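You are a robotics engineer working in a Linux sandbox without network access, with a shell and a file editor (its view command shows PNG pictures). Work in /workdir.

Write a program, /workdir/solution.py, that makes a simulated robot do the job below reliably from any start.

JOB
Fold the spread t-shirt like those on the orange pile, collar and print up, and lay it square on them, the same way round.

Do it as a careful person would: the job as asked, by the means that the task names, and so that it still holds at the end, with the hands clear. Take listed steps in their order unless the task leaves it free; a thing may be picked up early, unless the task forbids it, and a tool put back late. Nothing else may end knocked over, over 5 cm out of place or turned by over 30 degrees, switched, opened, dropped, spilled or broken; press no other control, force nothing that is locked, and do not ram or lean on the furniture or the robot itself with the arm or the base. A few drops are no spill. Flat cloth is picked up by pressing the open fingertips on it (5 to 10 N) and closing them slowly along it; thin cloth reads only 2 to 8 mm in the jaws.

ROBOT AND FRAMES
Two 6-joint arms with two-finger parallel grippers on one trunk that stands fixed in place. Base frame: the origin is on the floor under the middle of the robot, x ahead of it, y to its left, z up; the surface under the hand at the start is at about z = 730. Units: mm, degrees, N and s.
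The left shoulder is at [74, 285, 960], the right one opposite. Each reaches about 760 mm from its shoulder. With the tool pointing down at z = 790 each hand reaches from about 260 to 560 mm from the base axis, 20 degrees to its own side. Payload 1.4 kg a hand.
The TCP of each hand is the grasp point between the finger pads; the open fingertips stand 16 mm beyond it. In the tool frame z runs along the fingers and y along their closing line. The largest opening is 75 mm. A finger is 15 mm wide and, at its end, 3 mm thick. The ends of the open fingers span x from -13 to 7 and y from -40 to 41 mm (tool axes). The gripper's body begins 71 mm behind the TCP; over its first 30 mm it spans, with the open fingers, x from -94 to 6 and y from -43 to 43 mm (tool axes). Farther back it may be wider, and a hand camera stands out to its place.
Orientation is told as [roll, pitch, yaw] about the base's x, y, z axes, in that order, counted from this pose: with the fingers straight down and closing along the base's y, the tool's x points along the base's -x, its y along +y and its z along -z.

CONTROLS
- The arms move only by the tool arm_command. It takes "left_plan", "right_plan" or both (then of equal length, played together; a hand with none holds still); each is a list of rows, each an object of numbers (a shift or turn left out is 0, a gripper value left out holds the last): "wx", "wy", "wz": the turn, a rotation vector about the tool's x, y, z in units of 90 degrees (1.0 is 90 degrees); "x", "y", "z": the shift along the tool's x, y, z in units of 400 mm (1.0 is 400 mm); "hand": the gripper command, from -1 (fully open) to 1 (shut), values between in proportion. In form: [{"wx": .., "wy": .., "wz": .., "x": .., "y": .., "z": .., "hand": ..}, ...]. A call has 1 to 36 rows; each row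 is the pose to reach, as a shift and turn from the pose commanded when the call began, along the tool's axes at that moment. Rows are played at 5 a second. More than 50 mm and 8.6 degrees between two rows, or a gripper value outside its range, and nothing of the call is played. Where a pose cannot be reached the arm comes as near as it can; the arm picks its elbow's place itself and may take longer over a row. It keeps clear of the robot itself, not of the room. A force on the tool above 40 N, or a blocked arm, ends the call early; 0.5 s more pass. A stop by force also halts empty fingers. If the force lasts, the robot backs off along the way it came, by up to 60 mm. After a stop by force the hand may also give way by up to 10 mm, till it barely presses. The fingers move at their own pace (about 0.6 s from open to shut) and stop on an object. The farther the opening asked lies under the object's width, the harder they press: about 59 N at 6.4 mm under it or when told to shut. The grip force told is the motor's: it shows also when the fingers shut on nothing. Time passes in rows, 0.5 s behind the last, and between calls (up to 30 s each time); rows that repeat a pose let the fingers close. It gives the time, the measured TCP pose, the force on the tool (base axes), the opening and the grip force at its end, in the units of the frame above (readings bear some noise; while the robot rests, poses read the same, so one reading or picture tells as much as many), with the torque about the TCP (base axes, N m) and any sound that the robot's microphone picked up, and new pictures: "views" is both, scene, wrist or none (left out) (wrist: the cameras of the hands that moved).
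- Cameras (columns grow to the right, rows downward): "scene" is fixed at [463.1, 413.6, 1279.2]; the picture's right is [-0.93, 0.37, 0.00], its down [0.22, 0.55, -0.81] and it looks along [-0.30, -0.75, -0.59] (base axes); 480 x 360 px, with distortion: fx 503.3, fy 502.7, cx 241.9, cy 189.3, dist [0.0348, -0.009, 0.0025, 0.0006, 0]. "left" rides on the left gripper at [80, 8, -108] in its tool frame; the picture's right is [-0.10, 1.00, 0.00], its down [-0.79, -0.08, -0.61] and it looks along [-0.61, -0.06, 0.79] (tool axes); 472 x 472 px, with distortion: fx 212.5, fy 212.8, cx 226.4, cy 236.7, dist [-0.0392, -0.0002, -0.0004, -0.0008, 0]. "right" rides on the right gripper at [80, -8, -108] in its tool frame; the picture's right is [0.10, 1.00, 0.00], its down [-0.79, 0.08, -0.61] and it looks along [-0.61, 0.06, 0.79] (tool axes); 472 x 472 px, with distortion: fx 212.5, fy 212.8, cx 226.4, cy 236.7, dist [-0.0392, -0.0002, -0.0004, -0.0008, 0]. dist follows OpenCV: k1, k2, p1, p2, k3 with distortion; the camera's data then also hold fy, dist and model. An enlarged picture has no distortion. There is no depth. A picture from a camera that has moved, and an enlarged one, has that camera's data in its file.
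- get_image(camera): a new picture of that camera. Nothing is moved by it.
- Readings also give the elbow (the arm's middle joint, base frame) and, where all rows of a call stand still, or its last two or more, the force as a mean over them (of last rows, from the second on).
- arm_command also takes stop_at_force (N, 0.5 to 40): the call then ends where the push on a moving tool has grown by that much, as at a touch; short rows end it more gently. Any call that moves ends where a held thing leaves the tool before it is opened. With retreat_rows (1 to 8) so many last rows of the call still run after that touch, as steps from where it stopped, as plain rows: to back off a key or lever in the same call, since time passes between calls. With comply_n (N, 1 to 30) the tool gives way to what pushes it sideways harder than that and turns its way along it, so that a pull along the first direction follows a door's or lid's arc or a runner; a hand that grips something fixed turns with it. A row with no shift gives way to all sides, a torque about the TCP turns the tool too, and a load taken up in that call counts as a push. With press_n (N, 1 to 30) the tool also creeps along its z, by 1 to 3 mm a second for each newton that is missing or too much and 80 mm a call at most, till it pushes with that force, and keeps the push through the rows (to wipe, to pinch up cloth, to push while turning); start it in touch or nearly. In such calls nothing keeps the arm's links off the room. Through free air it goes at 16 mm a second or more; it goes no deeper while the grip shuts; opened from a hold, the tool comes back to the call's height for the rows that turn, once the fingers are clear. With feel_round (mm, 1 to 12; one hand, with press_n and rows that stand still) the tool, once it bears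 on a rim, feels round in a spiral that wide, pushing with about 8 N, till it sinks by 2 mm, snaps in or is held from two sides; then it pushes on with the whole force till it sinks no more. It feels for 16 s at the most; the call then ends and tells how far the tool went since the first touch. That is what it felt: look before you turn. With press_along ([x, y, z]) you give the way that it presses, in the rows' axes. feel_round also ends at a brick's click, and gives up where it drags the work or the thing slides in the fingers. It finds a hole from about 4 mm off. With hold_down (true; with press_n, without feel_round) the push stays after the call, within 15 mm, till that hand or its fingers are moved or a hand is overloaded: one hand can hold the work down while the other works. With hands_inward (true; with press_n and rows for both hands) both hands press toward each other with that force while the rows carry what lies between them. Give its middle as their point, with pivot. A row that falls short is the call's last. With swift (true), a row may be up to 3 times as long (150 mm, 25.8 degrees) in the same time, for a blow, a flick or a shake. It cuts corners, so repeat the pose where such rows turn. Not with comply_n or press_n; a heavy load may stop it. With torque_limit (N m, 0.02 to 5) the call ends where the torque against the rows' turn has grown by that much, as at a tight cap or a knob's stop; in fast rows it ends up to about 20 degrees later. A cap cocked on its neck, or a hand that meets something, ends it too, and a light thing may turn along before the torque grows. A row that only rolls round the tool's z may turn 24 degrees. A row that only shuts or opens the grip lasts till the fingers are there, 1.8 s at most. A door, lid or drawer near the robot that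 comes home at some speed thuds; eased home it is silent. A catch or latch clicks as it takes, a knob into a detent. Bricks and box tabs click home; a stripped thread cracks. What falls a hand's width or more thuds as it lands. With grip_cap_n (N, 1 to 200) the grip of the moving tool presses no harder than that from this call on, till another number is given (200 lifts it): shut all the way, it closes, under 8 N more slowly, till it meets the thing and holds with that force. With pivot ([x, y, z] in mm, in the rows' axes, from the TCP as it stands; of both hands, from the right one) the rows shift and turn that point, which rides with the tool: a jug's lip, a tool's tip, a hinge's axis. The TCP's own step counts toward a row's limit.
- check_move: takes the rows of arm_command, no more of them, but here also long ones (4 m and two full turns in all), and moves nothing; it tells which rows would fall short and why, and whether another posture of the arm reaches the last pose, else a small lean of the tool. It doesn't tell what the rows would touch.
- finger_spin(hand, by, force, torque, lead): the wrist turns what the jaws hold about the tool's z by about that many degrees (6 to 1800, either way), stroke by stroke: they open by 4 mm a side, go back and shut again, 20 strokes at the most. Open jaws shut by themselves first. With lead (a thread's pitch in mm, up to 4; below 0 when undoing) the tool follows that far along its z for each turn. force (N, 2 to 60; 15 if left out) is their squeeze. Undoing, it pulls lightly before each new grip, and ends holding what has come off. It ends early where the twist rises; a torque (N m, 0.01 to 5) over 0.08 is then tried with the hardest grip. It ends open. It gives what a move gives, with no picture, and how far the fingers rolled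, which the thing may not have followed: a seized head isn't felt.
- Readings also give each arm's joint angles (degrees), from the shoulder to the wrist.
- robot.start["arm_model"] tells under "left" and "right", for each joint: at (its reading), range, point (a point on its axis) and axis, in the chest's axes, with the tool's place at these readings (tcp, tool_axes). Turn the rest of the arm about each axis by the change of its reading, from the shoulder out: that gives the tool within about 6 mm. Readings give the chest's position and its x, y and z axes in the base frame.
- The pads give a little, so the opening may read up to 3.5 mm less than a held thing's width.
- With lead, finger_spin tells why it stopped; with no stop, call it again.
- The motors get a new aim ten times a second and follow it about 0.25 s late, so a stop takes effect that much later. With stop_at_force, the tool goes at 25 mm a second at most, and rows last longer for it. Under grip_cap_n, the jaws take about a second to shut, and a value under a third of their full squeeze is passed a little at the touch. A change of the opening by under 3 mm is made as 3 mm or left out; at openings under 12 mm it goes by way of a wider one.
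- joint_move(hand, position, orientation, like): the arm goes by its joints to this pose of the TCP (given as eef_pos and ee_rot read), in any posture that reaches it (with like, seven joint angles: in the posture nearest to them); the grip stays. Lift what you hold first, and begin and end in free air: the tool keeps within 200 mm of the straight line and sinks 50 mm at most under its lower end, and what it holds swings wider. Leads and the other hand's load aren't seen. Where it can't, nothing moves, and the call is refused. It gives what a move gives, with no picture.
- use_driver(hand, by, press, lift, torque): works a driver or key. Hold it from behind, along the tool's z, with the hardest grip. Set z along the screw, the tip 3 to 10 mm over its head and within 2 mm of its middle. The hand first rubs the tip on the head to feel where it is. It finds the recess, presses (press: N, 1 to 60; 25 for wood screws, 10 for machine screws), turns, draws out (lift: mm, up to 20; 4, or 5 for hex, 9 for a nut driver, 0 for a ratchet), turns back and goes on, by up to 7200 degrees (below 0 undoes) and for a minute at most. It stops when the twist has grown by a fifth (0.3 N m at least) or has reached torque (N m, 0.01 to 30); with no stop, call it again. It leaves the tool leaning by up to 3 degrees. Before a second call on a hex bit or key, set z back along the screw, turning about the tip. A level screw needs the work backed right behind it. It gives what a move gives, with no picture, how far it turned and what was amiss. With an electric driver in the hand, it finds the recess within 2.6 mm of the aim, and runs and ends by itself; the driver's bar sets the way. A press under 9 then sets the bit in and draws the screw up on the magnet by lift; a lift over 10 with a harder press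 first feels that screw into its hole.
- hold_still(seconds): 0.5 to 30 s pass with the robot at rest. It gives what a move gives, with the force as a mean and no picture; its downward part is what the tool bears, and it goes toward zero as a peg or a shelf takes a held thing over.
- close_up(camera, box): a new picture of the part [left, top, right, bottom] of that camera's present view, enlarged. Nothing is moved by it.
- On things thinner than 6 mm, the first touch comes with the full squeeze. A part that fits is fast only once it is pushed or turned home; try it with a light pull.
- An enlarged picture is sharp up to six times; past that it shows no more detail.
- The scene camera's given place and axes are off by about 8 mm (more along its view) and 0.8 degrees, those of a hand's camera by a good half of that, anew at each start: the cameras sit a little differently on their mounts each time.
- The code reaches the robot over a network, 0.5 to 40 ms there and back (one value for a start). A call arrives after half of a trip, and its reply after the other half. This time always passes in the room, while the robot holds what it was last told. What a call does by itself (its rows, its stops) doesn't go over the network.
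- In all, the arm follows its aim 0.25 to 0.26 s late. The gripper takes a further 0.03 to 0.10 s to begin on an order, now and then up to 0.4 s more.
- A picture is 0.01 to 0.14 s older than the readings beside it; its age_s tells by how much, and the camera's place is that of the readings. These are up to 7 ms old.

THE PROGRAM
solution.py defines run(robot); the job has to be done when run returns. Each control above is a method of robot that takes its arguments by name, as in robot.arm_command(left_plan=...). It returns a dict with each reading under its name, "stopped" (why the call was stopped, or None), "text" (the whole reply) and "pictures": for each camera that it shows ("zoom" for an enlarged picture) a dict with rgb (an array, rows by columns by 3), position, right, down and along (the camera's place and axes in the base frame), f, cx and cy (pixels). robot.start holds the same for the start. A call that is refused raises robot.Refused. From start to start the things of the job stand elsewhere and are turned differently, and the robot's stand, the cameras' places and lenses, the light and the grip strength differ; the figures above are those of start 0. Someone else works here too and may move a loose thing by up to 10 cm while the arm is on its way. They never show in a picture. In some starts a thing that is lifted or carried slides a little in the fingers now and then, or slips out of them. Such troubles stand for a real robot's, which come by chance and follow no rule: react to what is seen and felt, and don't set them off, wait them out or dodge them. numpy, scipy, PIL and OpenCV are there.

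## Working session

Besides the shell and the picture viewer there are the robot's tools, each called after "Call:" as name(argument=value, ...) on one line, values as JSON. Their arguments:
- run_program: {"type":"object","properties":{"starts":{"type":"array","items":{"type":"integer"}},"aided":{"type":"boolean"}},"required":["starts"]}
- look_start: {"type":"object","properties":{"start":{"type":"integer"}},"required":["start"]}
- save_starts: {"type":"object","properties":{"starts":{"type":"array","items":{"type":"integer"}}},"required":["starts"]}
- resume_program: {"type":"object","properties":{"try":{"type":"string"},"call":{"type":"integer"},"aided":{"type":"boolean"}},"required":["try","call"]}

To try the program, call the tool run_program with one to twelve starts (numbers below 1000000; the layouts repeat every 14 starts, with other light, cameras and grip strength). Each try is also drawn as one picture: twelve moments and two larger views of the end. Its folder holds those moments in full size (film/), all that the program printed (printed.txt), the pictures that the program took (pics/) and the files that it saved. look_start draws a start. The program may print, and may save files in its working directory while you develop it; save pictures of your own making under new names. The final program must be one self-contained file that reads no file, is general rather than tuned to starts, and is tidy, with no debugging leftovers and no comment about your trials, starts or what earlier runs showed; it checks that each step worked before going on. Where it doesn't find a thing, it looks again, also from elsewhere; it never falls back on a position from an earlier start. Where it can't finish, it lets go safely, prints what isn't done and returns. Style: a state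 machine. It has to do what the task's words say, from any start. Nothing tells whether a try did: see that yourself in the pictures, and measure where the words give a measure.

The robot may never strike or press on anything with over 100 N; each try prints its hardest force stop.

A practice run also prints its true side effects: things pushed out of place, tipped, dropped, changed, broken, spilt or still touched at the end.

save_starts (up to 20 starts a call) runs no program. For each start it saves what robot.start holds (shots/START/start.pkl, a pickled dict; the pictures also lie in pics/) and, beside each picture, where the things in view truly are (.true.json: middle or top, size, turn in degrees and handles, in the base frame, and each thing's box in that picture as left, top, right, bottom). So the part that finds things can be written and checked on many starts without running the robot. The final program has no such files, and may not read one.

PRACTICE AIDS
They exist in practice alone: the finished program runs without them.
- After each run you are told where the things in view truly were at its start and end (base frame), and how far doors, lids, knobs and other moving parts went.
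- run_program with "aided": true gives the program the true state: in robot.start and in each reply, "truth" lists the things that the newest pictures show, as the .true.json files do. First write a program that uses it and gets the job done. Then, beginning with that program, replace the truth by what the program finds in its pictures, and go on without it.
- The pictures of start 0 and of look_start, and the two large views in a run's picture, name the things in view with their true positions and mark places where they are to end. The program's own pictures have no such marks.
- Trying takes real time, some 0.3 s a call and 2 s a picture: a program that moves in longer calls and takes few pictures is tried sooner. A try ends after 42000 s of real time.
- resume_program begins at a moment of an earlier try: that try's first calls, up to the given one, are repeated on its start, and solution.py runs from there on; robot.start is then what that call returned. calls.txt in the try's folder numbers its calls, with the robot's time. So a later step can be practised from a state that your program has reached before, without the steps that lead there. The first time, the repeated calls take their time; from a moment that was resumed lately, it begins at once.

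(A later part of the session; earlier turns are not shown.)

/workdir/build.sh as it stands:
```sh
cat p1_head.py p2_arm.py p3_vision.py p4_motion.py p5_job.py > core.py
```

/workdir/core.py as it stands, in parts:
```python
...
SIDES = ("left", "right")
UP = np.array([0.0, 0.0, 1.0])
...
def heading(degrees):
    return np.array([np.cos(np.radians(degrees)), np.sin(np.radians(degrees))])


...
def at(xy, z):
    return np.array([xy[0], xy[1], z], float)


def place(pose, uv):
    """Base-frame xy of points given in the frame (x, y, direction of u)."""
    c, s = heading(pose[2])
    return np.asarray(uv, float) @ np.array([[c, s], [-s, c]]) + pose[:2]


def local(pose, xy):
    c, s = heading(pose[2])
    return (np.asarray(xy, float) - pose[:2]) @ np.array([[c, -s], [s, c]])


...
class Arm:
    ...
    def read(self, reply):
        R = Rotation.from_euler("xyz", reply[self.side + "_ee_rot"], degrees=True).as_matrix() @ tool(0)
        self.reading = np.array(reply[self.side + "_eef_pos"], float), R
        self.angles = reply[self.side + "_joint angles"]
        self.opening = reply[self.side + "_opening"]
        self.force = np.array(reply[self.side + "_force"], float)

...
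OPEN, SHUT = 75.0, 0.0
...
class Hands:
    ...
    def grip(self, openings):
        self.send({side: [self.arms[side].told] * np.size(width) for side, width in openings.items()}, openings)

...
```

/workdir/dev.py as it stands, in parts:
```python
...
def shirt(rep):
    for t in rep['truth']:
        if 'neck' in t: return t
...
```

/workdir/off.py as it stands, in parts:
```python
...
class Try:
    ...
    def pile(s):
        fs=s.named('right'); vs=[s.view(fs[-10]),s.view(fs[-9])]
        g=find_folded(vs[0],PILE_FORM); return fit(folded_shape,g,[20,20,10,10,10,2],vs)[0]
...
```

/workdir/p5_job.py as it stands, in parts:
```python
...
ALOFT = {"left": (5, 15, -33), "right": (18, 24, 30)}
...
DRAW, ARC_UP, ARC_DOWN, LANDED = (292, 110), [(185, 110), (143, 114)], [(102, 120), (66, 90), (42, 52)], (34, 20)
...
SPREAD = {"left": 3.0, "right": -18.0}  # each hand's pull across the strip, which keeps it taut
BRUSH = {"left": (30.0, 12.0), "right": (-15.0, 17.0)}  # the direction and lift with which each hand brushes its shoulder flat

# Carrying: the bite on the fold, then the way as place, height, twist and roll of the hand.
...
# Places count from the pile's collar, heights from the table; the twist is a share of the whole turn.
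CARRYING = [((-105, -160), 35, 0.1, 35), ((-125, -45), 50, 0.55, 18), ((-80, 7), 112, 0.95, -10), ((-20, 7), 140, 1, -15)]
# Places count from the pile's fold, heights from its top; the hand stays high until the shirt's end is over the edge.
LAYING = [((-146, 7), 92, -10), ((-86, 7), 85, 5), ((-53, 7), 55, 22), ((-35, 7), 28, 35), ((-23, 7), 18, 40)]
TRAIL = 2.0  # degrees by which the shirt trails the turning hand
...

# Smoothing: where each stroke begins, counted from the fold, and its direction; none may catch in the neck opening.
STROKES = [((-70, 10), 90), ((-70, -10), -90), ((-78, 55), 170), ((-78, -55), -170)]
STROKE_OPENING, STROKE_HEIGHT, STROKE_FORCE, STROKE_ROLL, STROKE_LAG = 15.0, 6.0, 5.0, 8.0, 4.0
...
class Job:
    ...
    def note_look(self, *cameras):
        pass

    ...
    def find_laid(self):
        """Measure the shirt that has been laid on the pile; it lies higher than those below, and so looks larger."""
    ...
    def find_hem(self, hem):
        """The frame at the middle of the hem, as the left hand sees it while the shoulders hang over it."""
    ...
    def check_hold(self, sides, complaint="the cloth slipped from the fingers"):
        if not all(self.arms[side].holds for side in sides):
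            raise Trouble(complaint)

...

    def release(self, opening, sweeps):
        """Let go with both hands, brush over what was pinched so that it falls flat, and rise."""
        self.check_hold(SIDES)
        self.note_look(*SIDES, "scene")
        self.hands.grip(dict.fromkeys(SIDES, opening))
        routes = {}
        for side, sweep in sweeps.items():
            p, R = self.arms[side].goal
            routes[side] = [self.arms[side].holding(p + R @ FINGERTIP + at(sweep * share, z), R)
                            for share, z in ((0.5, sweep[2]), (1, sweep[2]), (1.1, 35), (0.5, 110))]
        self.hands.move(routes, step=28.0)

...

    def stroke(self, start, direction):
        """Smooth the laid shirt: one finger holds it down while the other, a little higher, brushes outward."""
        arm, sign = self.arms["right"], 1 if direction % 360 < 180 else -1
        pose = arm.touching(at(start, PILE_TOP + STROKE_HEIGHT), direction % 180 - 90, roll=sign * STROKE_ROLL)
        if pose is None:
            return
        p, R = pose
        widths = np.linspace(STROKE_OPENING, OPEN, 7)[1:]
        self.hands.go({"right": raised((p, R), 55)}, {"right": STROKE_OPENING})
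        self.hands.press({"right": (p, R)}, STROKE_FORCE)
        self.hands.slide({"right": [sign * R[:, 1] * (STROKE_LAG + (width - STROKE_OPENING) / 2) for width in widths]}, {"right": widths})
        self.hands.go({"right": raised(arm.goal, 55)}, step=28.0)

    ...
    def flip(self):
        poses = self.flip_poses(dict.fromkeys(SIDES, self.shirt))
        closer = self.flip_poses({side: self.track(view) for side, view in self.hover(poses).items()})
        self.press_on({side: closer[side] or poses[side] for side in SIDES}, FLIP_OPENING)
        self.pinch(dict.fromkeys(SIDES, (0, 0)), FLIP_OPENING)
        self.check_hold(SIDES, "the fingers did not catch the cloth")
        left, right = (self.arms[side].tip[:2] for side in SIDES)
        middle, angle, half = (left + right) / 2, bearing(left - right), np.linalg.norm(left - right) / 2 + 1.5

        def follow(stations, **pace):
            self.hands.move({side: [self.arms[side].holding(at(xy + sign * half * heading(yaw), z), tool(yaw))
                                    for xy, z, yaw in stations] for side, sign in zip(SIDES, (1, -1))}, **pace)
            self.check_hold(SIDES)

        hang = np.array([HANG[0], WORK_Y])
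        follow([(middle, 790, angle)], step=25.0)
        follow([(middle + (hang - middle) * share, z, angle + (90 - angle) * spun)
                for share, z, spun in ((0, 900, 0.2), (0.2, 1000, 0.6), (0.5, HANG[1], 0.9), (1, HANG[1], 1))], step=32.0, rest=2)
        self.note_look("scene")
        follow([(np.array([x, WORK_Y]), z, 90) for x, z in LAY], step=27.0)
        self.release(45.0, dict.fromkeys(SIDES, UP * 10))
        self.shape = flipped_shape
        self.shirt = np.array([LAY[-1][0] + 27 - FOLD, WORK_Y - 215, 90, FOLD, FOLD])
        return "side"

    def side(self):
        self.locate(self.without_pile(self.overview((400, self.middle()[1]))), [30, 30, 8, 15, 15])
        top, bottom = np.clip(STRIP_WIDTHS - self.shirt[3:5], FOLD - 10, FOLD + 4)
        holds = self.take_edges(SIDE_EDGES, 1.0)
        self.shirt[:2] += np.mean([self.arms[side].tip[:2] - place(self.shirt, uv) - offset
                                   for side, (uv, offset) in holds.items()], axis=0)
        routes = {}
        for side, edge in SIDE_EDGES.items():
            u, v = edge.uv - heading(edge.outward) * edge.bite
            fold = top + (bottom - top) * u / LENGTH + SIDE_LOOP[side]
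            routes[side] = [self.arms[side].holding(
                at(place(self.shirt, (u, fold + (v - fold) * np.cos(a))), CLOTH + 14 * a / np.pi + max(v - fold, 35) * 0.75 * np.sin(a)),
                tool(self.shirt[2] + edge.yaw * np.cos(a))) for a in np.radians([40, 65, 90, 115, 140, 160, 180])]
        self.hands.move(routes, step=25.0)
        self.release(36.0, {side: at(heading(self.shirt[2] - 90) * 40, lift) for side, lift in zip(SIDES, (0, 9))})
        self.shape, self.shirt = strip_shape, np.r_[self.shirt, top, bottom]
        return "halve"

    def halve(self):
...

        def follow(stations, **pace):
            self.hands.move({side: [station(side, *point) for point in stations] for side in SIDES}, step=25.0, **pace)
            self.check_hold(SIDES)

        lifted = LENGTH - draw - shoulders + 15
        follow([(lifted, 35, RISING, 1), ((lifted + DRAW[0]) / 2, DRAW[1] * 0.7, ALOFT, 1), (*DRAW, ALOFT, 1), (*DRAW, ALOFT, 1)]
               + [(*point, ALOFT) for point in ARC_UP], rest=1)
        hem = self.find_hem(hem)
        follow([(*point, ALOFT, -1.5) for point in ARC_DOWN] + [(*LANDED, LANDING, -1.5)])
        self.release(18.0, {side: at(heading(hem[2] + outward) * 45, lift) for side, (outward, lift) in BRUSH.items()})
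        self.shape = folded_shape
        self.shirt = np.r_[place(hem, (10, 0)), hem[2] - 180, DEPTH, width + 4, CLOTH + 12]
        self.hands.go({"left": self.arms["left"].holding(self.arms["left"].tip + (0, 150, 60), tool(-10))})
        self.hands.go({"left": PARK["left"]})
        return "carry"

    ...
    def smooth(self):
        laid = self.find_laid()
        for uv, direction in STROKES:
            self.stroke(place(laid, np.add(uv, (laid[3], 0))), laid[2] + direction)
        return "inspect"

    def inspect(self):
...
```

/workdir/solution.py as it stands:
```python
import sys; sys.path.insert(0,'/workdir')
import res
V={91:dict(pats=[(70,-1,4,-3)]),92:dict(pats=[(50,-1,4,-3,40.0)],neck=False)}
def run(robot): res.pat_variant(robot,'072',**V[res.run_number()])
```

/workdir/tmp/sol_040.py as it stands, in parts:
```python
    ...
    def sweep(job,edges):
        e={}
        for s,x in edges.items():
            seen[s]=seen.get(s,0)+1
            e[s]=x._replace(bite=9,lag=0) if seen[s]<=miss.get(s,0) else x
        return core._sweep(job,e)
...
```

```bash
cd /workdir && cat p3_vision.py; cat final.py; cat mock.py | head -80
```

```text
# ---------------------------------------------------------------- pictures

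ARM_SPREAD = np.array([1.0, 1.0, 1.8, 2.5, 2.2, 2.2, 0.6, 0.6, 0.6, 4.0, 4.0, 4.0])
HAND_VIEW_SPREAD = np.array([0.5, 0.5, 0.4, 2.5, 2.5, 2.5])
SCENE_VIEW_SPREAD = np.array([0.7, 0.7, 0.7, 7.0, 7.0, 7.0])
FINGER_OUTLINES = ([(155, 190), (192, 190), (188, 300), (30, 310), (70, 265)],
                   [(268, 190), (305, 190), (385, 265), (420, 310), (268, 300)])
SHUT_FINGER_OUTLINE = [(185, 188), (275, 188), (360, 300), (100, 300)]


class View:
    """One picture: its orange patches, their outlines as rays, and the camera's place."""

    def __init__(self, picture, arm=None):
        self.arm = arm
        self.origin = np.array(picture["position"], float)
        self.axes = np.array([picture["right"], picture["down"], picture["along"]], float).T
        self.lens = np.array([[picture["f"], 0, picture["cx"]],
                              [0, picture.get("fy", picture["f"]), picture["cy"]], [0, 0, 1]])
        self.distortion = np.array(picture.get("dist", np.zeros(5)), float)
        self.rgb = cv2.GaussianBlur(picture["rgb"].astype(np.float32), (0, 0), 0.7)
        self.hidden = np.zeros(self.rgb.shape[:2], np.uint8)
        self.spread = SCENE_VIEW_SPREAD
        if arm:
            self.spread = HAND_VIEW_SPREAD
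            R = arm.reading[1]
            mount = np.block([[R, np.zeros((3, 3))], [np.zeros((3, 3)), R]])
            self.coupling = np.hstack([arm.twists(*arm.reading, self.origin), mount])
            self.hidden[298:] = 1
            for outline in FINGER_OUTLINES if arm.opening > 70 else [SHUT_FINGER_OUTLINE]:
                cv2.fillPoly(self.hidden, [np.array(outline)], 1)
            if 15 < arm.opening <= 70:
                cv2.fillPoly(self.hidden, [cv2.convexHull(np.vstack(FINGER_OUTLINES))], 1)
        self.warm = self.orange()
        orange = self.warm & (1 - self.hidden)
        contours = [c for c in cv2.findContours(orange, cv2.RETR_EXTERNAL, cv2.CHAIN_APPROX_NONE)[0]
                    if cv2.contourArea(c) > 200]
        self.cloth = cv2.drawContours(np.zeros_like(orange), contours, -1, 1, -1)
        self.printed = cv2.erode(self.cloth, np.ones((7, 7), np.uint8)) & (1 - orange)
        self.edge = self.rays(np.vstack([np.zeros((0, 2))] + [self.refine(c[:, 0]) for c in contours])[::3])

    def orange(self):
        """The pixels that are much warmer than the grey table; glare pales the cloth, so bright ones need less."""
        red, green, blue = np.moveaxis(self.rgb, 2, 0)
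        warmth = (red - blue) / (red + green + blue + 12)
        grey = (warmth < 0.14) & (red + green + blue > 200) & (self.hidden == 0)
        cast = np.median(warmth[grey]) if grey.sum() > 500 else 0.0
        least = cast + np.interp(red, [40, 100, 190, 235], [0.25, 0.19, 0.165, 0.125])
        found = (warmth > least) & (red > 1.08 * green)
        return cv2.morphologyEx(found.astype(np.uint8), cv2.MORPH_OPEN, np.ones((3, 3), np.uint8))

    def refine(self, contour):
        """Sub-pixel points where the cloth borders on the table."""
        along = (np.roll(contour, -3, 0) - np.roll(contour, 3, 0)).astype(float)
        normal = along[:, ::-1] * [-1, 1] / (np.linalg.norm(along, axis=1)[:, None] + 1e-9)
        steps = np.arange(-4, 4.1, 0.5)
        grid = (contour[:, None] + normal[:, None] * steps[:, None]).astype(np.float32)
        profile = cv2.remap(self.rgb, grid[..., 0], grid[..., 1], cv2.INTER_LINEAR)
        inner, outer = profile[:, :3].mean(1), profile[:, -2:].mean(1)
        cast = (outer[:, 0] + 3) / (outer[:, 2] + 3)
        tint = profile[..., 0] - np.clip(cast, 0.6, 1.6)[:, None] * profile[..., 2]
        high, low = tint[:, :3].mean(1), tint[:, -2:].mean(1)
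        share = np.clip((tint - low[:, None]) / np.maximum(high - low, 1)[:, None], 0, 1)
        offset = steps[0] - 0.25 + 0.5 * share.sum(1)
        fringe = cv2.dilate(np.pad(self.hidden, 1, constant_values=1), np.ones((9, 9), np.uint8))[1:-1, 1:-1]
        good = ((high - low > 15) & (cast < 1.6) & (np.abs(offset) < 2.5) & (outer.sum(1) > 0.4 * inner.sum(1))
                & (fringe[contour[:, 1], contour[:, 0]] == 0))
        return (contour + normal * offset[:, None])[good]

    def rays(self, pixels):
        if len(pixels) == 0:
            return np.zeros((0, 3))
        flat = cv2.undistortPoints(np.asarray(pixels, float).reshape(-1, 1, 2), self.lens, self.distortion)[:, 0]
        return np.c_[flat, np.ones(len(flat))]

    def error(self):
        return self.coupling @ self.arm.error if self.arm else np.zeros(6)

    def camera(self, error=None):
        error = self.error() if error is None else error
        return self.origin + error[3:], turn(error[:3]) @ self.axes

    def ground(self, rays, z, error=None):
        """Where rays meet the level z."""
        origin, axes = self.camera(error)
        d = rays @ axes.T
        return origin[:2] + d[:, :2] * ((z - origin[2]) / np.minimum(d[:, 2:], -0.02))

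    def pixels(self, xy, z):
        """Where points on the level z appear; far off the picture if they are out of view."""
        origin, axes = self.camera()
        d = (np.concatenate([xy, np.full_like(xy[..., :1], z)], axis=-1) - origin) @ axes
        flat = d[..., :2] / np.maximum(d[..., 2:], 1.0)
        r2 = (flat ** 2).sum(-1, keepdims=True)
        k1, k2 = self.distortion[:2]
        pixel = flat * (1 + k1 * r2 + k2 * r2 ** 2) * self.lens.diagonal()[:2] + self.lens[:2, 2]
        pixel[(r2[..., 0] > 3.5) | (d[..., 2] < 1)] = -9
        return pixel.astype(np.float32)

    def sample(self, image, xy, z):
        """The image's values at a grid of points on the level z, and which of them are in sight."""
        pixel = self.pixels(xy, z)
        return tuple(cv2.remap(layer, pixel[..., 0], pixel[..., 1], cv2.INTER_NEAREST)
                     for layer in (image, 1 - self.hidden))

    def evidence(self, xy, z):
        """1 where the grid shows cloth, -1 where it shows something else, 0 where it is hidden."""
        cloth, seen = self.sample(self.cloth, xy, z)
        return (2.0 * cloth - 1) * seen

    def ignore(self, polygon, z):
        """Forget what lies within or close to a polygon."""
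        height, width = self.hidden.shape
        rows, columns = np.mgrid[2:height:4, 2:width:4]
        near = depth_in(polygon, self.ground(self.rays(np.c_[columns.ravel(), rows.ravel()]), z)) > -20
        near = cv2.resize(near.reshape(rows.shape).astype(np.uint8), (width, height), interpolation=cv2.INTER_NEAREST)
        self.hidden |= near
        self.cloth &= 1 - near
        self.edge = self.edge[depth_in(polygon, self.ground(self.edge, z)) <= -20]

    def keep_edges(self, polygon, z):
        """Forget the outline points that lie outside a polygon."""
        self.edge = self.edge[depth_in(polygon, self.ground(self.edge, z)) > 0]

    def border(self, point, outward, z):
        """How far beyond a point the cloth ends in this direction, or None if that is not in sight."""
        steps = np.arange(-45, 45, 0.5)
        seen = self.evidence(grid(np.r_[point, bearing(outward)], steps, np.array([-6.0, 0.0, 6.0])), z).mean(1)
        ends = [i for i in range(10, len(steps) - 16) if seen[i - 10:i].min() > 0 and seen[i + 3:i + 16].max() < 0
                and seen[i] <= 0]
        return min(steps[ends], key=abs) if ends else None

    def overhang(self, finger, outward):
        """How far the cloth reaches beyond a fingertip that bears on it, toward the other finger."""
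        xy = grid(np.r_[finger[:2], bearing(outward)], np.arange(0.0, 50.0), np.arange(-25.0, 25.0))
        return int((self.sample(self.warm, xy, finger[2] + 4)[0].sum(1) >= 5).sum())

    def ink(self, centre, z, radius=80.0):
        """The middle of the print that lies near a point, or None."""
        xy = grid(np.r_[centre, 0], *[np.arange(-radius, radius, 1.5)] * 2)
        found = (self.sample(self.printed, xy, z)[0] > 0) & (np.linalg.norm(xy - centre, axis=2) < radius)
        return xy[found].mean(0) if found.sum() > 60 else None


def depth_in(polygon, points):
    """How far inside a polygon each point lies; negative outside."""
    outline = polygon.astype(np.float32)
    return np.array([cv2.pointPolygonTest(outline, (float(x), float(y)), True) for x, y in points])


def grid(pose, us, vs):
    return place(pose, np.stack(np.meshgrid(us, vs, indexing="ij"), axis=-1))


def nearest_on(polygon, points):
    """For each point: the nearest side, the place along it, that side's normal and the distance."""
    sides = np.roll(polygon, -1, 0) - polygon
    share = np.clip(((points[:, None] - polygon) * sides).sum(2) / ((sides ** 2).sum(1) + 1e-9), 0, 1)
    away = points[:, None] - polygon - share[..., None] * sides
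    side = (away ** 2).sum(2).argmin(1)
    every = np.arange(len(points))
    away = away[every, side]
    distance = np.linalg.norm(away, axis=1)
    return side, share[every, side][:, None], away / (distance[:, None] + 1e-9), distance


def fit(shape, guess, spread, views, learn=False, rough=12.0):
    """Fit shape(parameters) -> (polygon, z) to the outlines in the views.

    Each camera may be a little off; with learn, the arms' calibration is fitted too.  Returns
    the parameters, the calibration and each view's share of outline points that agree.
    """
    n = len(guess)
    arms = sorted({view.arm for view in views if view.arm and learn}, key=lambda arm: arm.side)
    column = {arm: n + 6 * len(views) + 12 * k for k, arm in enumerate(arms)}
    prior = np.concatenate([guess, np.zeros(6 * len(views) + 12 * len(arms))])
    weight = np.concatenate([spread] + [view.spread for view in views] + [ARM_SPREAD] * len(arms)) ** -2.0
    x = prior.copy()
    for arm in arms:
        x[column[arm]:column[arm] + 12] = arm.error
    for scale in np.r_[np.geomspace(rough, 1.0, 9), 1.0, 1.0]:
        polygon, z = shape(x[:n])
        moved = [shape(x[:n] + 0.01 * step) for step in np.eye(n)]
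        normal_matrix, slope, agree = np.diag(weight), weight * (x - prior), []
        for k, view in enumerate(views):
            own = slice(n + 6 * k, n + 6 * k + 6)
            shared = slice(column[view.arm], column[view.arm] + 12) if view.arm in column else None
            error = x[own] + (view.coupling @ x[shared] if shared else view.error())
            points = view.ground(view.edge, z, error)
            side, share, normal, distance = nearest_on(polygon, points)
            origin = view.camera(error)[0]
            ray = np.c_[points - origin[:2], np.full(len(points), z - origin[2])]
            lean = (ray[:, :2] * normal).sum(1) / ray[:, 2]
            plane = np.c_[normal, -lean]
            per_pixel = np.linalg.norm(ray, axis=1) * np.linalg.norm(plane, axis=1) / view.lens[0, 0]
            J = np.zeros((len(points), len(x)))
            J[:, own] = np.c_[np.radians(np.cross(ray, plane)), plane]
            if shared:
                J[:, shared] = J[:, own] @ view.coupling
            for i, (other, other_z) in enumerate(moved):
                change = (other - polygon) / 0.01
                change = change[side] * (1 - share) + change[(side + 1) % len(polygon)] * share
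                J[:, i] = lean * (other_z - z) / 0.01 - (change * normal).sum(1)
            near = distance < 25 + 4 * scale
            noise = np.hypot(per_pixel, 0.8)
            w = near / (1 + (distance / noise / scale) ** 2) / (noise * max(1.5, scale)) ** 2
            normal_matrix += J.T @ (J * w[:, None])
            slope += J.T @ (w * distance)
            agree.append(np.sum(distance < 2.5 * noise) / max(near.sum(), 15))
        x -= np.linalg.solve(normal_matrix, slope)
    return x[:n], {arm: x[column[arm]:column[arm] + 12] for arm in arms}, np.array(agree)


def likeness(views, polygon, z, reach=np.inf):
    """How well an outline parts cloth from table in a band along it, within reach of the cameras: 1 at best."""
    low, high = polygon.min(0) - 40, polygon.max(0) + 40
    xy = grid(np.zeros(3), np.arange(low[0], high[0], 7.0), np.arange(low[1], high[1], 7.0))
    depth = depth_in(polygon, xy.reshape(-1, 2)).reshape(xy.shape[:2])
    wanted = np.sign(depth) * ((np.abs(depth) > 10) & (np.abs(depth) < 40))
    votes = np.array([wanted * view.evidence(xy, z) * (np.linalg.norm(xy - view.origin[:2], axis=2) < reach)
                      for view in views])
    return float(np.mean([(side * votes).sum() / max(np.abs(side * votes).sum(), 1) for side in (wanted > 0, wanted < 0)]))


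def mirrored(half, other=None):
    other = half if other is None else other
    return np.vstack([half, other[:0:-1] * [1, -1]])


def folded_half(top, bottom):
    """Half the pattern with its side folded in along a line from v = top (u = 0) to v = bottom (hem)."""
    u = np.interp(top + (bottom - top) * 0.06, PATTERN[2:7, 1], PATTERN[2:7, 0])
    return np.vstack([PATTERN[:4], [(u, top + (bottom - top) * u / LENGTH), (LENGTH, bottom)]])


def spread_shape(p):
    return place(p, mirrored(PATTERN)), CLOTH


def flipped_shape(p):
    """The shirt with the side at negative v folded in."""
    return place(p, mirrored(PATTERN, folded_half(p[3], p[4]))), CLOTH + 1


def strip_shape(p):
    return place(p, mirrored(folded_half(p[5], p[6]), folded_half(p[3], p[4]))), CLOTH + 4


def folded_shape(p):
    """A shirt folded in two: its pose, then its length, its width and the height of its outline."""
    half = np.vstack([folded_half(p[4] / 2, p[4] / 2)[:-1], (p[3], p[4] / 2)])
    return place(p, mirrored(half)), p[5]


def search(views, outline, z, angles, cell=8.0):
    """The pose at which an outline best covers the cloth in the views, and how well (1 at best)."""
    xs, ys = np.arange(0, 950, cell), np.arange(-850, 850, cell)
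    seen = sum(view.evidence(grid(np.zeros(3), xs, ys), z) for view in views)
    seen = np.clip(seen, -1, 1).astype(np.float32)
    centre, size, best = outline.mean(0), int(340 / cell), (-np.inf, None)
    for angle in angles:
        corners = place(np.array([0, 0, angle]), outline - centre) / cell + size
        inside = cv2.fillPoly(np.zeros((2 * size + 1,) * 2, np.uint8), [np.round(corners[:, ::-1]).astype(np.int32)], 1)
        ring = cv2.dilate(inside, np.ones((9, 9), np.uint8)) - inside
        kernel = inside.astype(np.float32) - ring
        score = cv2.filter2D(seen, -1, kernel / np.abs(kernel).sum(), borderType=cv2.BORDER_CONSTANT)
        i, j = np.unravel_index(score.argmax(), score.shape)
        if score[i, j] > best[0]:
            best = score[i, j], np.r_[place(np.array([xs[i], ys[j], angle]), -centre), angle]
    return best[1], best[0]

# core.py without the development hooks -> final_solution.py
import re
s=open('core.py').read()
s=re.sub(r'    def note(_look)?\(self, \*\w+\):\n        pass\n\n','',s)
s=re.sub(r'\n *self\.note(_look)?\(.*','',s)
assert 'note' not in s
open('final_solution.py','w').write(s)
import pickle,sys,copy,traceback
import core,os
if os.environ.get('VARY'): import solution
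from core import *
np.set_printoptions(precision=0,suppress=True,linewidth=200)
L=pickle.load(open('tmp/layouts.pkl','rb'))
class Refused(Exception): pass
class Mock:
    Refused=Refused
    def __init__(s,k):
        s.start=pickle.load(open(f'shots/{k}/start.pkl','rb')); s.arms={h:Arm(h,s.start) for h in SIDES}
        s.pose={h:s.arms[h].reading for h in SIDES}; s.op={h:75. for h in SIDES}; s.t=0; s.pile=np.r_[L[k][1][0]+90,L[k][1][1],180,187,166,785.]
        s.mount={}
        for h in SIDES:
            pic=s.start['pictures'][h]; p,R=s.pose[h]
            s.mount[h]=(R.T@(np.array(pic['position'])-p),R.T@np.array([pic['right'],pic['down'],pic['along']]).T)
        s.job=None; s.truth=L[k][0]; s.state='survey'; s.stats={}; s.calls=0; s.pics=0
    def reply(s,cams=()):
        r={'stopped':None,'text':'','time_s':s.t,'pictures':{}}
        for h in SIDES:
            p,R=s.pose[h]; r[h+'_eef_pos']=p; r[h+'_ee_rot']=Rotation.from_matrix(R@tool(0).T).as_euler('xyz',degrees=True)
            r[h+'_opening']=max(s.op[h],3.); r[h+'_force']=[0,0,max(0,(738-(p+R@FINGERTIP)[2])*.6)]; r[h+'_grip_force']=10; r[h+'_joint angles']=[0]*7
        for c in cams:
            s.pics+=1
            pic=dict(s.start['pictures'][c]); img=np.full_like(pic['rgb'],150)
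            if c in SIDES:
                p,R=s.pose[c]; A=R@s.mount[c][1]; pic.update(position=p+R@s.mount[c][0],right=A[:,0],down=A[:,1],along=A[:,2])
            pic['rgb']=img; v=View(pic)
            u=np.mgrid[:img.shape[0],:img.shape[1]][::-1].reshape(2,-1).T; key=(c,)
            if key not in s.__dict__.setdefault('rays',{}): s.rays[key]=v.rays(u)
            shirt=spread_shape(s.truth) if s.state=='survey' else s.job.shape(s.job.shirt)
            if s.state in('smooth','inspect'): s.pile[5]=820; shirt=folded_shape(s.pile)
            ink=(place(s.pile,[(100,-50),(145,-50),(145,50),(100,50)]),s.pile[5])
            for (poly,z),col in ((shirt,(220,120,50)),(folded_shape(s.pile),(220,120,50)),(ink,(90,70,140))):
                g=v.ground(s.rays[key],z); M=np.zeros((2400,2400),np.uint8); cv2.fillPoly(M,[np.round((poly+[200,1200]-0.5)*8).astype(np.int32)],1,shift=3)
                gi=np.clip(g+[200,1200],0,2399).astype(int); img.reshape(-1,3)[M[gi[:,1],gi[:,0]]>0]=col
            r['pictures'][c]=pic
        return r
    def get_image(s,camera): return {'pictures':s.reply([camera])['pictures']}
    def check_move(s,**kw): return {'text':'every row is in reach'}
    def joint_move(s,**kw): return s.reply()
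    def hold_still(s,seconds): s.t+=seconds; return s.reply()
    def arm_command(s,left_plan=None,right_plan=None,views=None,**kw):
        plans={h:p for h,p in zip(SIDES,(left_plan,right_plan)) if p}; base=dict(s.pose); n=len(next(iter(plans.values()))); assert n<=36 and all(len(p)==n for p in plans.values())
        st=s.stats.setdefault(s.state,dict(gap=999,bad=0,t=0)); st['t']+=n*.2+.5; s.calls+=1
        for i in range(n):
            for h,pl in plans.items():
                r=pl[i]; p,R=base[h]; q=(p+R@np.array([r['x'],r['y'],r['z']])*400,R@turn(np.array([r['wx'],r['wy'],r['wz']])*90))
                assert np.linalg.norm(q[0]-s.pose[h][0])<50 and np.linalg.norm(turn_of(q[1].T@s.pose[h][1]))<8.6
                s.pose[h]=q; s.op[h]=(1-r['hand'])*37.5 if 'hand' in r else s.op[h]
                a=s.arms[h].posture(*q)[0]; lim=s.arms[h].limits; c=q[0]+HAND_BALLS[:,:3]@q[1].T
                if a[2]<15 or np.any(a<lim[:,0]+1) or np.any(a>lim[:,1]-1) or np.any(np.linalg.norm(c-np.clip(c,*SHELF),axis=1)<HAND_BALLS[:,3]):
                    st['bad']+=1; st['eg']=(h,q[0].round().tolist(),a.round().tolist())
            st['gap']=min(st['gap'],round(gap(s.arms,s.pose)))
            s.__dict__.setdefault('all',[]).append((s.state,s.calls,i,dict(s.pose),dict(s.op)))
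            if os.environ.get('GAP')==s.state: print(s.calls,i,round(gap(s.arms,s.pose)),[(s.pose[h][0].round().tolist(),round(np.degrees(np.arccos(-s.pose[h][1][2,2])))) for h in SIDES])
        s.t+=n*.2+.5
        return s.reply({'wrist':list(plans),'both':list(plans)+['scene'],'scene':['scene']}.get(views,()))
core.FRICTION_LAG[:]=0.01
core.Arm.resync=lambda self: setattr(self,'told',self.reading)
for k in map(int,sys.argv[2:] or range(14)):
    if os.environ.get('VARY'): solution.vary(k)
    m=Mock(k); job=m.job=Job(m); state='survey'
    if sys.argv[1]=='v': job.note=lambda *a: print('   ',*a)
    try:
        n=0
        while state and n<14: m.state=state; state=job.step(state) if hasattr(job,'step') else getattr(job,state)(); n+=1
    except Trouble as e: print('TROUBLE',m.state,e)
    print(k,'t=%.0f calls %d pics %d'%(m.t,m.calls,m.pics),' '.join(f"{n}:{v['gap']}"+(f"!{v['bad']}{v['eg']}" if v['bad'] else '') for n,v in m.stats.items()))
    pickle.dump(m.all,open('tmp/poses.pkl','wb'))
```

```bash
cd /workdir && mkdir -p tmp/src072 && cp p?_*.py tmp/src072/ && python - <<'E'
s=open('p5_job.py').read()
def rep(a,b):
    global s
    assert s.count(a)==1,(a,s.count(a))
    s=s.replace(a,b)
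rep('''BRUSH = {"left": (30.0, 12.0), "right": (-15.0, 17.0)}  # the direction and lift with which each hand brushes its shoulder flat
''','''HEM_SWING = 15.0  # a hem found farther than this from its place is looked at again
# The opening, direction and lift with which each hand brushes its shoulder flat.
BRUSH = {"left": (18.0, 30.0, 12.0), "right": (40.0, -15.0, 26.0)}
''')
rep('''    def release(self, opening, sweeps):
        """Let go with both hands, brush over what was pinched so that it falls flat, and rise."""
        self.check_hold(SIDES)
        self.note_look(*SIDES, "scene")
        self.hands.grip(dict.fromkeys(SIDES, opening))
''','''    def release(self, openings, sweeps):
        """Let go with both hands, brush over what was pinched so that it falls flat, and rise."""
        self.check_hold(SIDES)
        self.note_look(*SIDES, "scene")
        self.hands.grip(openings)
''')
rep('''(1, sweep[2]), (1.1, 35), (0.5, 110))]''','''(1, sweep[2]), (1.1, max(sweep[2] + 16, 35)), (0.5, 110))]''')
rep('''self.release(45.0, dict.fromkeys(SIDES, UP * 10))''','''self.release(dict.fromkeys(SIDES, 45.0), dict.fromkeys(SIDES, UP * 10))''')
rep('''        self.release(36.0, {side: at(heading(self.shirt[2] - 90) * 40, lift) for side, lift in zip(SIDES, (0, 9))})''',
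'''        self.release(dict.fromkeys(SIDES, 36.0),
                     {side: at(heading(self.shirt[2] - 90) * 40, lift) for side, lift in zip(SIDES, (0, 9))})''')
rep('''        hem = self.find_hem(hem)
''','''        for _ in range(3):
            expected, hem = hem, self.find_hem(hem)
            if np.linalg.norm(hem[:2] - expected[:2]) < HEM_SWING:
                break
            follow([(*ARC_UP[-1], ALOFT)], rest=1)
''')
rep('''        self.release(18.0, {side: at(heading(hem[2] + outward) * 45, lift) for side, (outward, lift) in BRUSH.items()})''',
'''        self.release({side: opening for side, (opening, _, _) in BRUSH.items()},
                     {side: at(heading(hem[2] + outward) * 45, lift) for side, (_, outward, lift) in BRUSH.items()})''')
rep('''# Smoothing: where each stroke begins, counted from the fold, and its direction; none may catch in the neck opening.
''','''# Smoothing: where each stroke begins, counted from the fold, and its direction.  The first spreads the collar;
# the others keep out of the neck opening.
NECK_STROKE, NECK_WIDTH = ((-135, -5), 90), 62.0
''')
rep('''    def stroke(self, start, direction):''','''    def stroke(self, start, direction, reach=OPEN):''')
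rep('''np.linspace(STROKE_OPENING, OPEN, 7)[1:]''','''np.linspace(STROKE_OPENING, reach, 7)[1:]''')
rep('''        laid = self.find_laid()
        for uv, direction in STROKES:''','''        laid = self.find_laid()
        (u, v), direction = NECK_STROKE
        fold = local(self.pile, place(laid, (laid[3], 0)))[0]
        self.stroke(place(self.pile, (fold + u, v)), self.pile[2] + direction, NECK_WIDTH)
        for uv, direction in STROKES:''')
rep('''((-80, 7), 112, 0.95, -10), ((-20, 7), 140, 1, -15)]''','''((-80, 9), 112, 0.95, -10), ((-20, 9), 140, 1, -15)]''')
rep('''LAYING = [((-146, 7), 92, -10), ((-86, 7), 85, 5), ((-53, 7), 55, 22), ((-35, 7), 28, 35), ((-23, 7), 18, 40)]''',
'''LAYING = [((-146, 9), 92, -10), ((-86, 9), 85, 5), ((-53, 9), 55, 22), ((-35, 9), 28, 35), ((-23, 9), 18, 40)]''')
open('p5_job.py','w').write(s)
E
sh build.sh && python mock.py q 2>&1 | tail -30
```

```text
Done: the shirt lies on the pile, its size off by 3 mm and its edges by up to 2 mm
0 t=201 calls 134 pics 47 survey:46 shift:160 flip:75 side:54 halve:34 carry:276 lay:536 smooth:534 inspect:533
Done: the shirt lies on the pile, its size off by 3 mm and its edges by up to 2 mm
1 t=212 calls 144 pics 47 survey:62 shift:170 flip:80 side:54 halve:35 carry:263 lay:472 smooth:485 inspect:528
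Done: the shirt lies on the pile, its size off by 3 mm and its edges by up to 2 mm
2 t=211 calls 143 pics 47 survey:48 shift:163 flip:84 side:59 halve:32 carry:253 lay:498 smooth:454 inspect:467
Done: the shirt lies on the pile, its size off by 3 mm and its edges by up to 3 mm
3 t=208 calls 140 pics 47 survey:73 shift:173 flip:75 side:57 halve:39 carry:270 lay:492 smooth:498 inspect:513
Done: the shirt lies on the pile, its size off by 3 mm and its edges by up to 3 mm
4 t=209 calls 140 pics 45 survey:47 shift:163 flip:69 side:55 halve:39 carry:304 lay:503 smooth:508 inspect:533
Done: the shirt lies on the pile, its size off by 3 mm and its edges by up to 3 mm
5 t=209 calls 142 pics 47 survey:74 shift:172 flip:77 side:56 halve:35 carry:265 lay:469 smooth:482 inspect:528
Done: the shirt lies on the pile, its size off by 3 mm and its edges by up to 2 mm
6 t=211 calls 144 pics 47 survey:82 shift:174 flip:56 side:57 halve:35 carry:255 lay:489 smooth:498 inspect:514
Done: the shirt lies on the pile, its size off by 3 mm and its edges by up to 2 mm
7 t=218 calls 151 pics 48 survey:54 shift:167 flip:78 side:57 halve:26 carry:259 lay:493 smooth:501 inspect:518
Done: the shirt lies on the pile, its size off by 3 mm and its edges by up to 2 mm
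8 t=221 calls 150 pics 50 survey:58 shift:128 flip:76 side:54 halve:33 carry:260 lay:463 smooth:475 inspect:531
Done: the shirt lies on the pile, its size off by 3 mm and its edges by up to 2 mm
9 t=214 calls 144 pics 47 survey:46 shift:164 flip:86 side:57 halve:33 carry:250 lay:510 smooth:514 inspect:533
Done: the shirt lies on the pile, its size off by 3 mm and its edges by up to 2 mm
10 t=205 calls 139 pics 47 survey:60 shift:169 flip:81 side:57 halve:31 carry:231 lay:535 smooth:534 inspect:533
Done: the shirt lies on the pile, its size off by 3 mm and its edges by up to 2 mm
11 t=224 calls 152 pics 50 survey:67 shift:170 flip:102 side:55 halve:34 carry:256 lay:444 smooth:461 inspect:528
Done: the shirt lies on the pile, its size off by 2 mm and its edges by up to 2 mm
12 t=213 calls 144 pics 47 survey:43 shift:163 flip:71 side:56 halve:33 carry:258 lay:506 smooth:513 inspect:532
Done: the shirt lies on the pile, its size off by 2 mm and its edges by up to 1 mm
13 t=214 calls 144 pics 47 survey:40 shift:155 flip:81 side:56 halve:35 carry:246 lay:508 smooth:512 inspect:533
```

```bash
cd /workdir && python final.py && cp final_solution.py solution.py && cp solution.py tmp/sol_093.py && python -c "import solution"
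```

```text
(no output)
```

Call:
run_program(starts=[196,197,198,199,200,201,202,203,204,205,206,207])

```text
start 196: the program ran to its end; ended at 203 s after 155 calls; force stops 0; side effects: none; picture: runs/093_start196/film.png
truly, at the start (base frame, mm): orange t-shirt middle [420.0, -46.0, 732.0], its own corners (two of the hem, then the upper outer ends) [[610.0, -215.0, 732.0], [639.0, 84.0, 733.0], [342.0, 193.0, 733.0], [297.0, -265.0, 733.0]], the middle of its top edge [241.0, -28.0, 732.0], 100% lying open; folded orange t-shirt middle [312.0, -521.0, 781.0], turned -90.0 degrees; folded orange t-shirt middle [318.0, -523.0, 760.0], turned -89.0 degrees; folded orange t-shirt middle [312.0, -518.0, 740.0], turned -91.0 degrees
truly, at the end (base frame, mm): orange t-shirt middle [313.0, -519.0, 802.0], its own corners (two of the hem, then the upper outer ends) [[412.0, -501.0, 800.0], [404.0, -551.0, 798.0], [356.0, -490.0, 801.0], [295.0, -504.0, 798.0]], the middle of its top edge [404.0, -520.0, 802.0], 29% lying open; folded orange t-shirt middle [312.0, -521.0, 781.0], turned -90.0 degrees; folded orange t-shirt middle [318.0, -523.0, 760.0], turned -89.0 degrees; folded orange t-shirt middle [312.0, -518.0, 740.0], turned -91.0 degrees
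Done: the shirt lies on the pile, its size off by 15 mm and its edges by up to 13 mm

start 197: the program ran to its end; ended at 214 s after 164 calls; force stops 0; side effects: none; picture: runs/093_start197/film.png
truly, at the start (base frame, mm): orange t-shirt middle [494.0, 42.0, 732.0], its own corners (two of the hem, then the upper outer ends) [[702.0, -105.0, 732.0], [697.0, 196.0, 732.0], [389.0, 270.0, 733.0], [397.0, -190.0, 733.0]], the middle of its top edge [314.0, 39.0, 732.0], 100% lying open; folded orange t-shirt middle [412.0, -371.0, 781.0], turned -90.0 degrees; folded orange t-shirt middle [418.0, -373.0, 760.0], turned -89.0 degrees; folded orange t-shirt middle [412.0, -368.0, 740.0], turned -91.0 degrees
truly, at the end (base frame, mm): orange t-shirt middle [404.0, -373.0, 801.0], its own corners (two of the hem, then the upper outer ends) [[502.0, -351.0, 802.0], [498.0, -420.0, 798.0], [443.0, -344.0, 800.0], [420.0, -365.0, 796.0]], the middle of its top edge [489.0, -381.0, 797.0], 30% lying open; folded orange t-shirt middle [412.0, -371.0, 781.0], turned -90.0 degrees; folded orange t-shirt middle [418.0, -373.0, 760.0], turned -89.0 degrees; folded orange t-shirt middle [412.0, -368.0, 740.0], turned -91.0 degrees
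Done: the shirt lies on the pile, its size off by 19 mm and its edges by up to 16 mm

start 198: the program ran to its end; ended at 208 s after 163 calls; force stops 0; side effects: none; picture: runs/093_start198/film.png
truly, at the start (base frame, mm): orange t-shirt middle [397.0, 90.0, 732.0], its own corners (two of the hem, then the upper outer ends) [[622.0, -29.0, 732.0], [578.0, 269.0, 732.0], [264.0, 303.0, 733.0], [331.0, -152.0, 733.0]], the middle of its top edge [219.0, 64.0, 732.0], 100% lying open; folded orange t-shirt middle [312.0, -321.0, 781.0], turned -90.0 degrees; folded orange t-shirt middle [318.0, -323.0, 760.0], turned -89.0 degrees; folded orange t-shirt middle [312.0, -318.0, 740.0], turned -91.0 degrees
truly, at the end (base frame, mm): orange t-shirt middle [306.0, -326.0, 802.0], its own corners (two of the hem, then the upper outer ends) [[400.0, -300.0, 802.0], [402.0, -347.0, 799.0], [339.0, -288.0, 806.0], [313.0, -343.0, 796.0]], the middle of its top edge [393.0, -322.0, 798.0], 27% lying open; folded orange t-shirt middle [312.0, -321.0, 781.0], turned -90.0 degrees; folded orange t-shirt middle [318.0, -323.0, 760.0], turned -89.0 degrees; folded orange t-shirt middle [312.0, -318.0, 740.0], turned -91.0 degrees
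Done: the shirt lies on the pile, its size off by 9 mm and its edges by up to 11 mm

start 199: the program ran to its end; ended at 216 s after 161 calls; force stops 0; side effects: none; picture: runs/093_start199/film.png
truly, at the start (base frame, mm): orange t-shirt middle [526.0, 87.0, 732.0], its own corners (two of the hem, then the upper outer ends) [[709.0, -90.0, 732.0], [750.0, 209.0, 732.0], [458.0, 329.0, 733.0], [395.0, -127.0, 733.0]], the middle of its top edge [348.0, 112.0, 732.0], 100% lying open; folded orange t-shirt middle [412.0, -321.0, 781.0], turned -90.0 degrees; folded orange t-shirt middle [418.0, -323.0, 760.0], turned -89.0 degrees; folded orange t-shirt middle [412.0, -318.0, 740.0], turned -91.0 degrees
truly, at the end (base frame, mm): orange t-shirt middle [405.0, -312.0, 802.0], its own corners (two of the hem, then the upper outer ends) [[482.0, -269.0, 801.0], [486.0, -316.0, 798.0], [455.0, -279.0, 801.0], [397.0, -317.0, 796.0]], the middle of its top edge [499.0, -306.0, 798.0], 28% lying open; folded orange t-shirt middle [412.0, -321.0, 781.0], turned -90.0 degrees; folded orange t-shirt middle [418.0, -323.0, 760.0], turned -89.0 degrees; folded orange t-shirt middle [412.0, -318.0, 740.0], turned -91.0 degrees
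Done: the shirt lies on the pile, its size off by 8 mm and its edges by up to 21 mm

start 200: the program ran to its end; ended at 212 s after 171 calls; force stops 0; side effects: none; picture: runs/093_start200/film.png
truly, at the start (base frame, mm): orange t-shirt middle [416.0, -57.0, 732.0], its own corners (two of the hem, then the upper outer ends) [[636.0, -185.0, 732.0], [604.0, 115.0, 733.0], [291.0, 162.0, 733.0], [340.0, -296.0, 733.0]], the middle of its top edge [237.0, -76.0, 732.0], 100% lying open; folded orange t-shirt middle [312.0, -471.0, 781.0], turned -90.0 degrees; folded orange t-shirt middle [318.0, -473.0, 760.0], turned -89.0 degrees; folded orange t-shirt middle [312.0, -468.0, 740.0], turned -91.0 degrees
truly, at the end (base frame, mm): orange t-shirt middle [302.0, -474.0, 802.0], its own corners (two of the hem, then the upper outer ends) [[409.0, -448.0, 803.0], [397.0, -512.0, 799.0], [330.0, -438.0, 812.0], [289.0, -465.0, 796.0]], the middle of its top edge [381.0, -466.0, 797.0], 28% lying open; folded orange t-shirt middle [310.0, -474.0, 781.0], turned -90.0 degrees; folded orange t-shirt middle [317.0, -476.0, 760.0], turned -89.0 degrees; folded orange t-shirt middle [311.0, -471.0, 740.0], turned -92.0 degrees
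Done: the shirt lies on the pile, its size off by 7 mm and its edges by up to 6 mm

start 201: the program ran to its end; ended at 210 s after 158 calls; force stops 0; side effects: none; picture: runs/093_start201/film.png
truly, at the start (base frame, mm): orange t-shirt middle [509.0, 101.0, 732.0], its own corners (two of the hem, then the upper outer ends) [[728.0, -29.0, 732.0], [699.0, 271.0, 732.0], [386.0, 321.0, 733.0], [431.0, -138.0, 733.0]], the middle of its top edge [330.0, 84.0, 732.0], 100% lying open; folded orange t-shirt middle [412.0, -371.0, 781.0], turned -90.0 degrees; folded orange t-shirt middle [418.0, -373.0, 760.0], turned -89.0 degrees; folded orange t-shirt middle [412.0, -368.0, 740.0], turned -91.0 degrees
truly, at the end (base frame, mm): orange t-shirt middle [396.0, -371.0, 802.0], its own corners (two of the hem, then the upper outer ends) [[482.0, -346.0, 802.0], [470.0, -389.0, 800.0], [451.0, -345.0, 801.0], [390.0, -355.0, 800.0]], the middle of its top edge [488.0, -373.0, 797.0], 28% lying open; folded orange t-shirt middle [412.0, -371.0, 781.0], turned -90.0 degrees; folded orange t-shirt middle [418.0, -373.0, 760.0], turned -89.0 degrees; folded orange t-shirt middle [412.0, -368.0, 740.0], turned -91.0 degrees
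Done: the shirt lies on the pile, its size off by 14 mm and its edges by up to 14 mm

start 202: the program ran to its end; ended at 225 s after 179 calls; force stops 0; side effects: none; picture: runs/093_start202/film.png
truly, at the start (base frame, mm): orange t-shirt middle [501.0, 123.0, 732.0], its own corners (two of the hem, then the upper outer ends) [[678.0, -60.0, 732.0], [729.0, 237.0, 732.0], [440.0, 366.0, 733.0], [363.0, -87.0, 733.0]], the middle of its top edge [324.0, 153.0, 732.0], 100% lying open; folded orange t-shirt middle [412.0, -321.0, 781.0], turned -90.0 degrees; folded orange t-shirt middle [418.0, -323.0, 760.0], turned -89.0 degrees; folded orange t-shirt middle [412.0, -318.0, 740.0], turned -91.0 degrees
truly, at the end (base frame, mm): orange t-shirt middle [398.0, -325.0, 802.0], its own corners (two of the hem, then the upper outer ends) [[496.0, -292.0, 800.0], [482.0, -371.0, 798.0], [449.0, -313.0, 797.0], [378.0, -313.0, 796.0]], the middle of its top edge [496.0, -329.0, 801.0], 28% lying open; folded orange t-shirt middle [412.0, -321.0, 781.0], turned -90.0 degrees; folded orange t-shirt middle [418.0, -323.0, 760.0], turned -89.0 degrees; folded orange t-shirt middle [412.0, -318.0, 740.0], turned -91.0 degrees
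Done: the shirt lies on the pile, its size off by 16 mm and its edges by up to 18 mm

start 203: the program ran to its end; ended at 213 s after 168 calls; force stops 0; side effects: none; picture: runs/093_start203/film.png
truly, at the start (base frame, mm): orange t-shirt middle [429.0, 78.0, 732.0], its own corners (two of the hem, then the upper outer ends) [[627.0, -81.0, 732.0], [641.0, 220.0, 732.0], [338.0, 313.0, 733.0], [318.0, -147.0, 733.0]], the middle of its top edge [249.0, 86.0, 732.0], 100% lying open; folded orange t-shirt middle [312.0, -371.0, 781.0], turned -90.0 degrees; folded orange t-shirt middle [319.0, -373.0, 760.0], turned -89.0 degrees; folded orange t-shirt middle [313.0, -368.0, 740.0], turned -91.0 degrees
truly, at the end (base frame, mm): orange t-shirt middle [308.0, -380.0, 801.0], its own corners (two of the hem, then the upper outer ends) [[391.0, -360.0, 800.0], [397.0, -432.0, 798.0], [351.0, -358.0, 800.0], [296.0, -355.0, 799.0]], the middle of its top edge [392.0, -397.0, 798.0], 30% lying open; folded orange t-shirt middle [312.0, -371.0, 781.0], turned -90.0 degrees; folded orange t-shirt middle [319.0, -373.0, 760.0], turned -89.0 degrees; folded orange t-shirt middle [313.0, -368.0, 740.0], turned -91.0 degrees
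Done: the shirt lies on the pile, its size off by 24 mm and its edges by up to 18 mm

start 204: the program ran to its end; ended at 222 s after 175 calls; force stops 0; side effects: none; picture: runs/093_start204/film.png
truly, at the start (base frame, mm): orange t-shirt middle [467.0, -4.0, 732.0], its own corners (two of the hem, then the upper outer ends) [[635.0, -195.0, 732.0], [700.0, 99.0, 732.0], [418.0, 242.0, 733.0], [319.0, -207.0, 733.0]], the middle of its top edge [291.0, 35.0, 732.0], 100% lying open; folded orange t-shirt middle [362.0, -421.0, 781.0], turned -90.0 degrees; folded orange t-shirt middle [368.0, -423.0, 760.0], turned -89.0 degrees; folded orange t-shirt middle [362.0, -418.0, 740.0], turned -91.0 degrees
truly, at the end (base frame, mm): orange t-shirt middle [358.0, -421.0, 801.0], its own corners (two of the hem, then the upper outer ends) [[452.0, -395.0, 801.0], [445.0, -457.0, 798.0], [403.0, -388.0, 805.0], [370.0, -412.0, 796.0]], the middle of its top edge [443.0, -427.0, 797.0], 29% lying open; folded orange t-shirt middle [362.0, -421.0, 781.0], turned -90.0 degrees; folded orange t-shirt middle [368.0, -423.0, 760.0], turned -89.0 degrees; folded orange t-shirt middle [362.0, -418.0, 740.0], turned -91.0 degrees
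Done: the shirt lies on the pile, its size off by 15 mm and its edges by up to 13 mm

start 205: the program ran to its end; ended at 227 s after 172 calls; force stops 0; side effects: none; picture: runs/093_start205/film.png
truly, at the start (base frame, mm): orange t-shirt middle [432.0, -45.0, 732.0], its own corners (two of the hem, then the upper outer ends) [[616.0, -221.0, 732.0], [655.0, 78.0, 733.0], [362.0, 197.0, 733.0], [302.0, -260.0, 733.0]], the middle of its top edge [254.0, -21.0, 732.0], 100% lying open; folded orange t-shirt middle [312.0, -471.0, 781.0], turned -90.0 degrees; folded orange t-shirt middle [318.0, -473.0, 760.0], turned -89.0 degrees; folded orange t-shirt middle [312.0, -468.0, 740.0], turned -91.0 degrees
truly, at the end (base frame, mm): orange t-shirt middle [303.0, -474.0, 802.0], its own corners (two of the hem, then the upper outer ends) [[396.0, -458.0, 801.0], [395.0, -508.0, 798.0], [343.0, -451.0, 806.0], [324.0, -466.0, 796.0]], the middle of its top edge [383.0, -483.0, 797.0], 28% lying open; folded orange t-shirt middle [312.0, -472.0, 781.0], turned -90.0 degrees; folded orange t-shirt middle [318.0, -473.0, 760.0], turned -89.0 degrees; folded orange t-shirt middle [312.0, -468.0, 740.0], turned -91.0 degrees
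Done: the shirt lies on the pile, its size off by 17 mm and its edges by up to 15 mm

start 206: the program ran to its end; ended at 196 s after 158 calls; force stops 0; side effects: none; picture: runs/093_start206/film.png
truly, at the start (base frame, mm): orange t-shirt middle [481.0, -89.0, 732.0], its own corners (two of the hem, then the upper outer ends) [[695.0, -227.0, 732.0], [677.0, 73.0, 732.0], [366.0, 134.0, 733.0], [394.0, -325.0, 733.0]], the middle of its top edge [301.0, -100.0, 732.0], 100% lying open; folded orange t-shirt middle [362.0, -521.0, 781.0], turned -90.0 degrees; folded orange t-shirt middle [368.0, -523.0, 760.0], turned -89.0 degrees; folded orange t-shirt middle [362.0, -518.0, 740.0], turned -91.0 degrees
truly, at the end (base frame, mm): orange t-shirt middle [356.0, -520.0, 802.0], its own corners (two of the hem, then the upper outer ends) [[449.0, -480.0, 801.0], [451.0, -543.0, 798.0], [392.0, -486.0, 808.0], [346.0, -488.0, 800.0]], the middle of its top edge [438.0, -524.0, 801.0], 27% lying open; folded orange t-shirt middle [362.0, -521.0, 781.0], turned -90.0 degrees; folded orange t-shirt middle [368.0, -523.0, 760.0], turned -89.0 degrees; folded orange t-shirt middle [362.0, -518.0, 740.0], turned -91.0 degrees
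Done: the shirt lies on the pile, its size off by 8 mm and its edges by up to 14 mm

start 207: the program ran to its end; ended at 233 s after 187 calls; force stops 0; side effects: none; picture: runs/093_start207/film.png
truly, at the start (base frame, mm): orange t-shirt middle [479.0, 92.0, 732.0], its own corners (two of the hem, then the upper outer ends) [[618.0, -120.0, 732.0], [723.0, 162.0, 732.0], [465.0, 344.0, 733.0], [303.0, -88.0, 733.0]], the middle of its top edge [310.0, 156.0, 732.0], 100% lying open; folded orange t-shirt middle [362.0, -371.0, 781.0], turned -90.0 degrees; folded orange t-shirt middle [368.0, -373.0, 760.0], turned -89.0 degrees; folded orange t-shirt middle [362.0, -368.0, 740.0], turned -91.0 degrees
truly, at the end (base frame, mm): orange t-shirt middle [350.0, -381.0, 802.0], its own corners (two of the hem, then the upper outer ends) [[441.0, -364.0, 801.0], [440.0, -429.0, 798.0], [389.0, -349.0, 801.0], [345.0, -356.0, 800.0]], the middle of its top edge [434.0, -391.0, 805.0], 30% lying open; folded orange t-shirt middle [362.0, -372.0, 781.0], turned -90.0 degrees; folded orange t-shirt middle [368.0, -373.0, 760.0], turned -89.0 degrees; folded orange t-shirt middle [362.0, -368.0, 740.0], turned -91.0 degrees
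Not done neatly: the shirt lies on the pile, its size off by 25 mm and its edges by up to 17 mm
```

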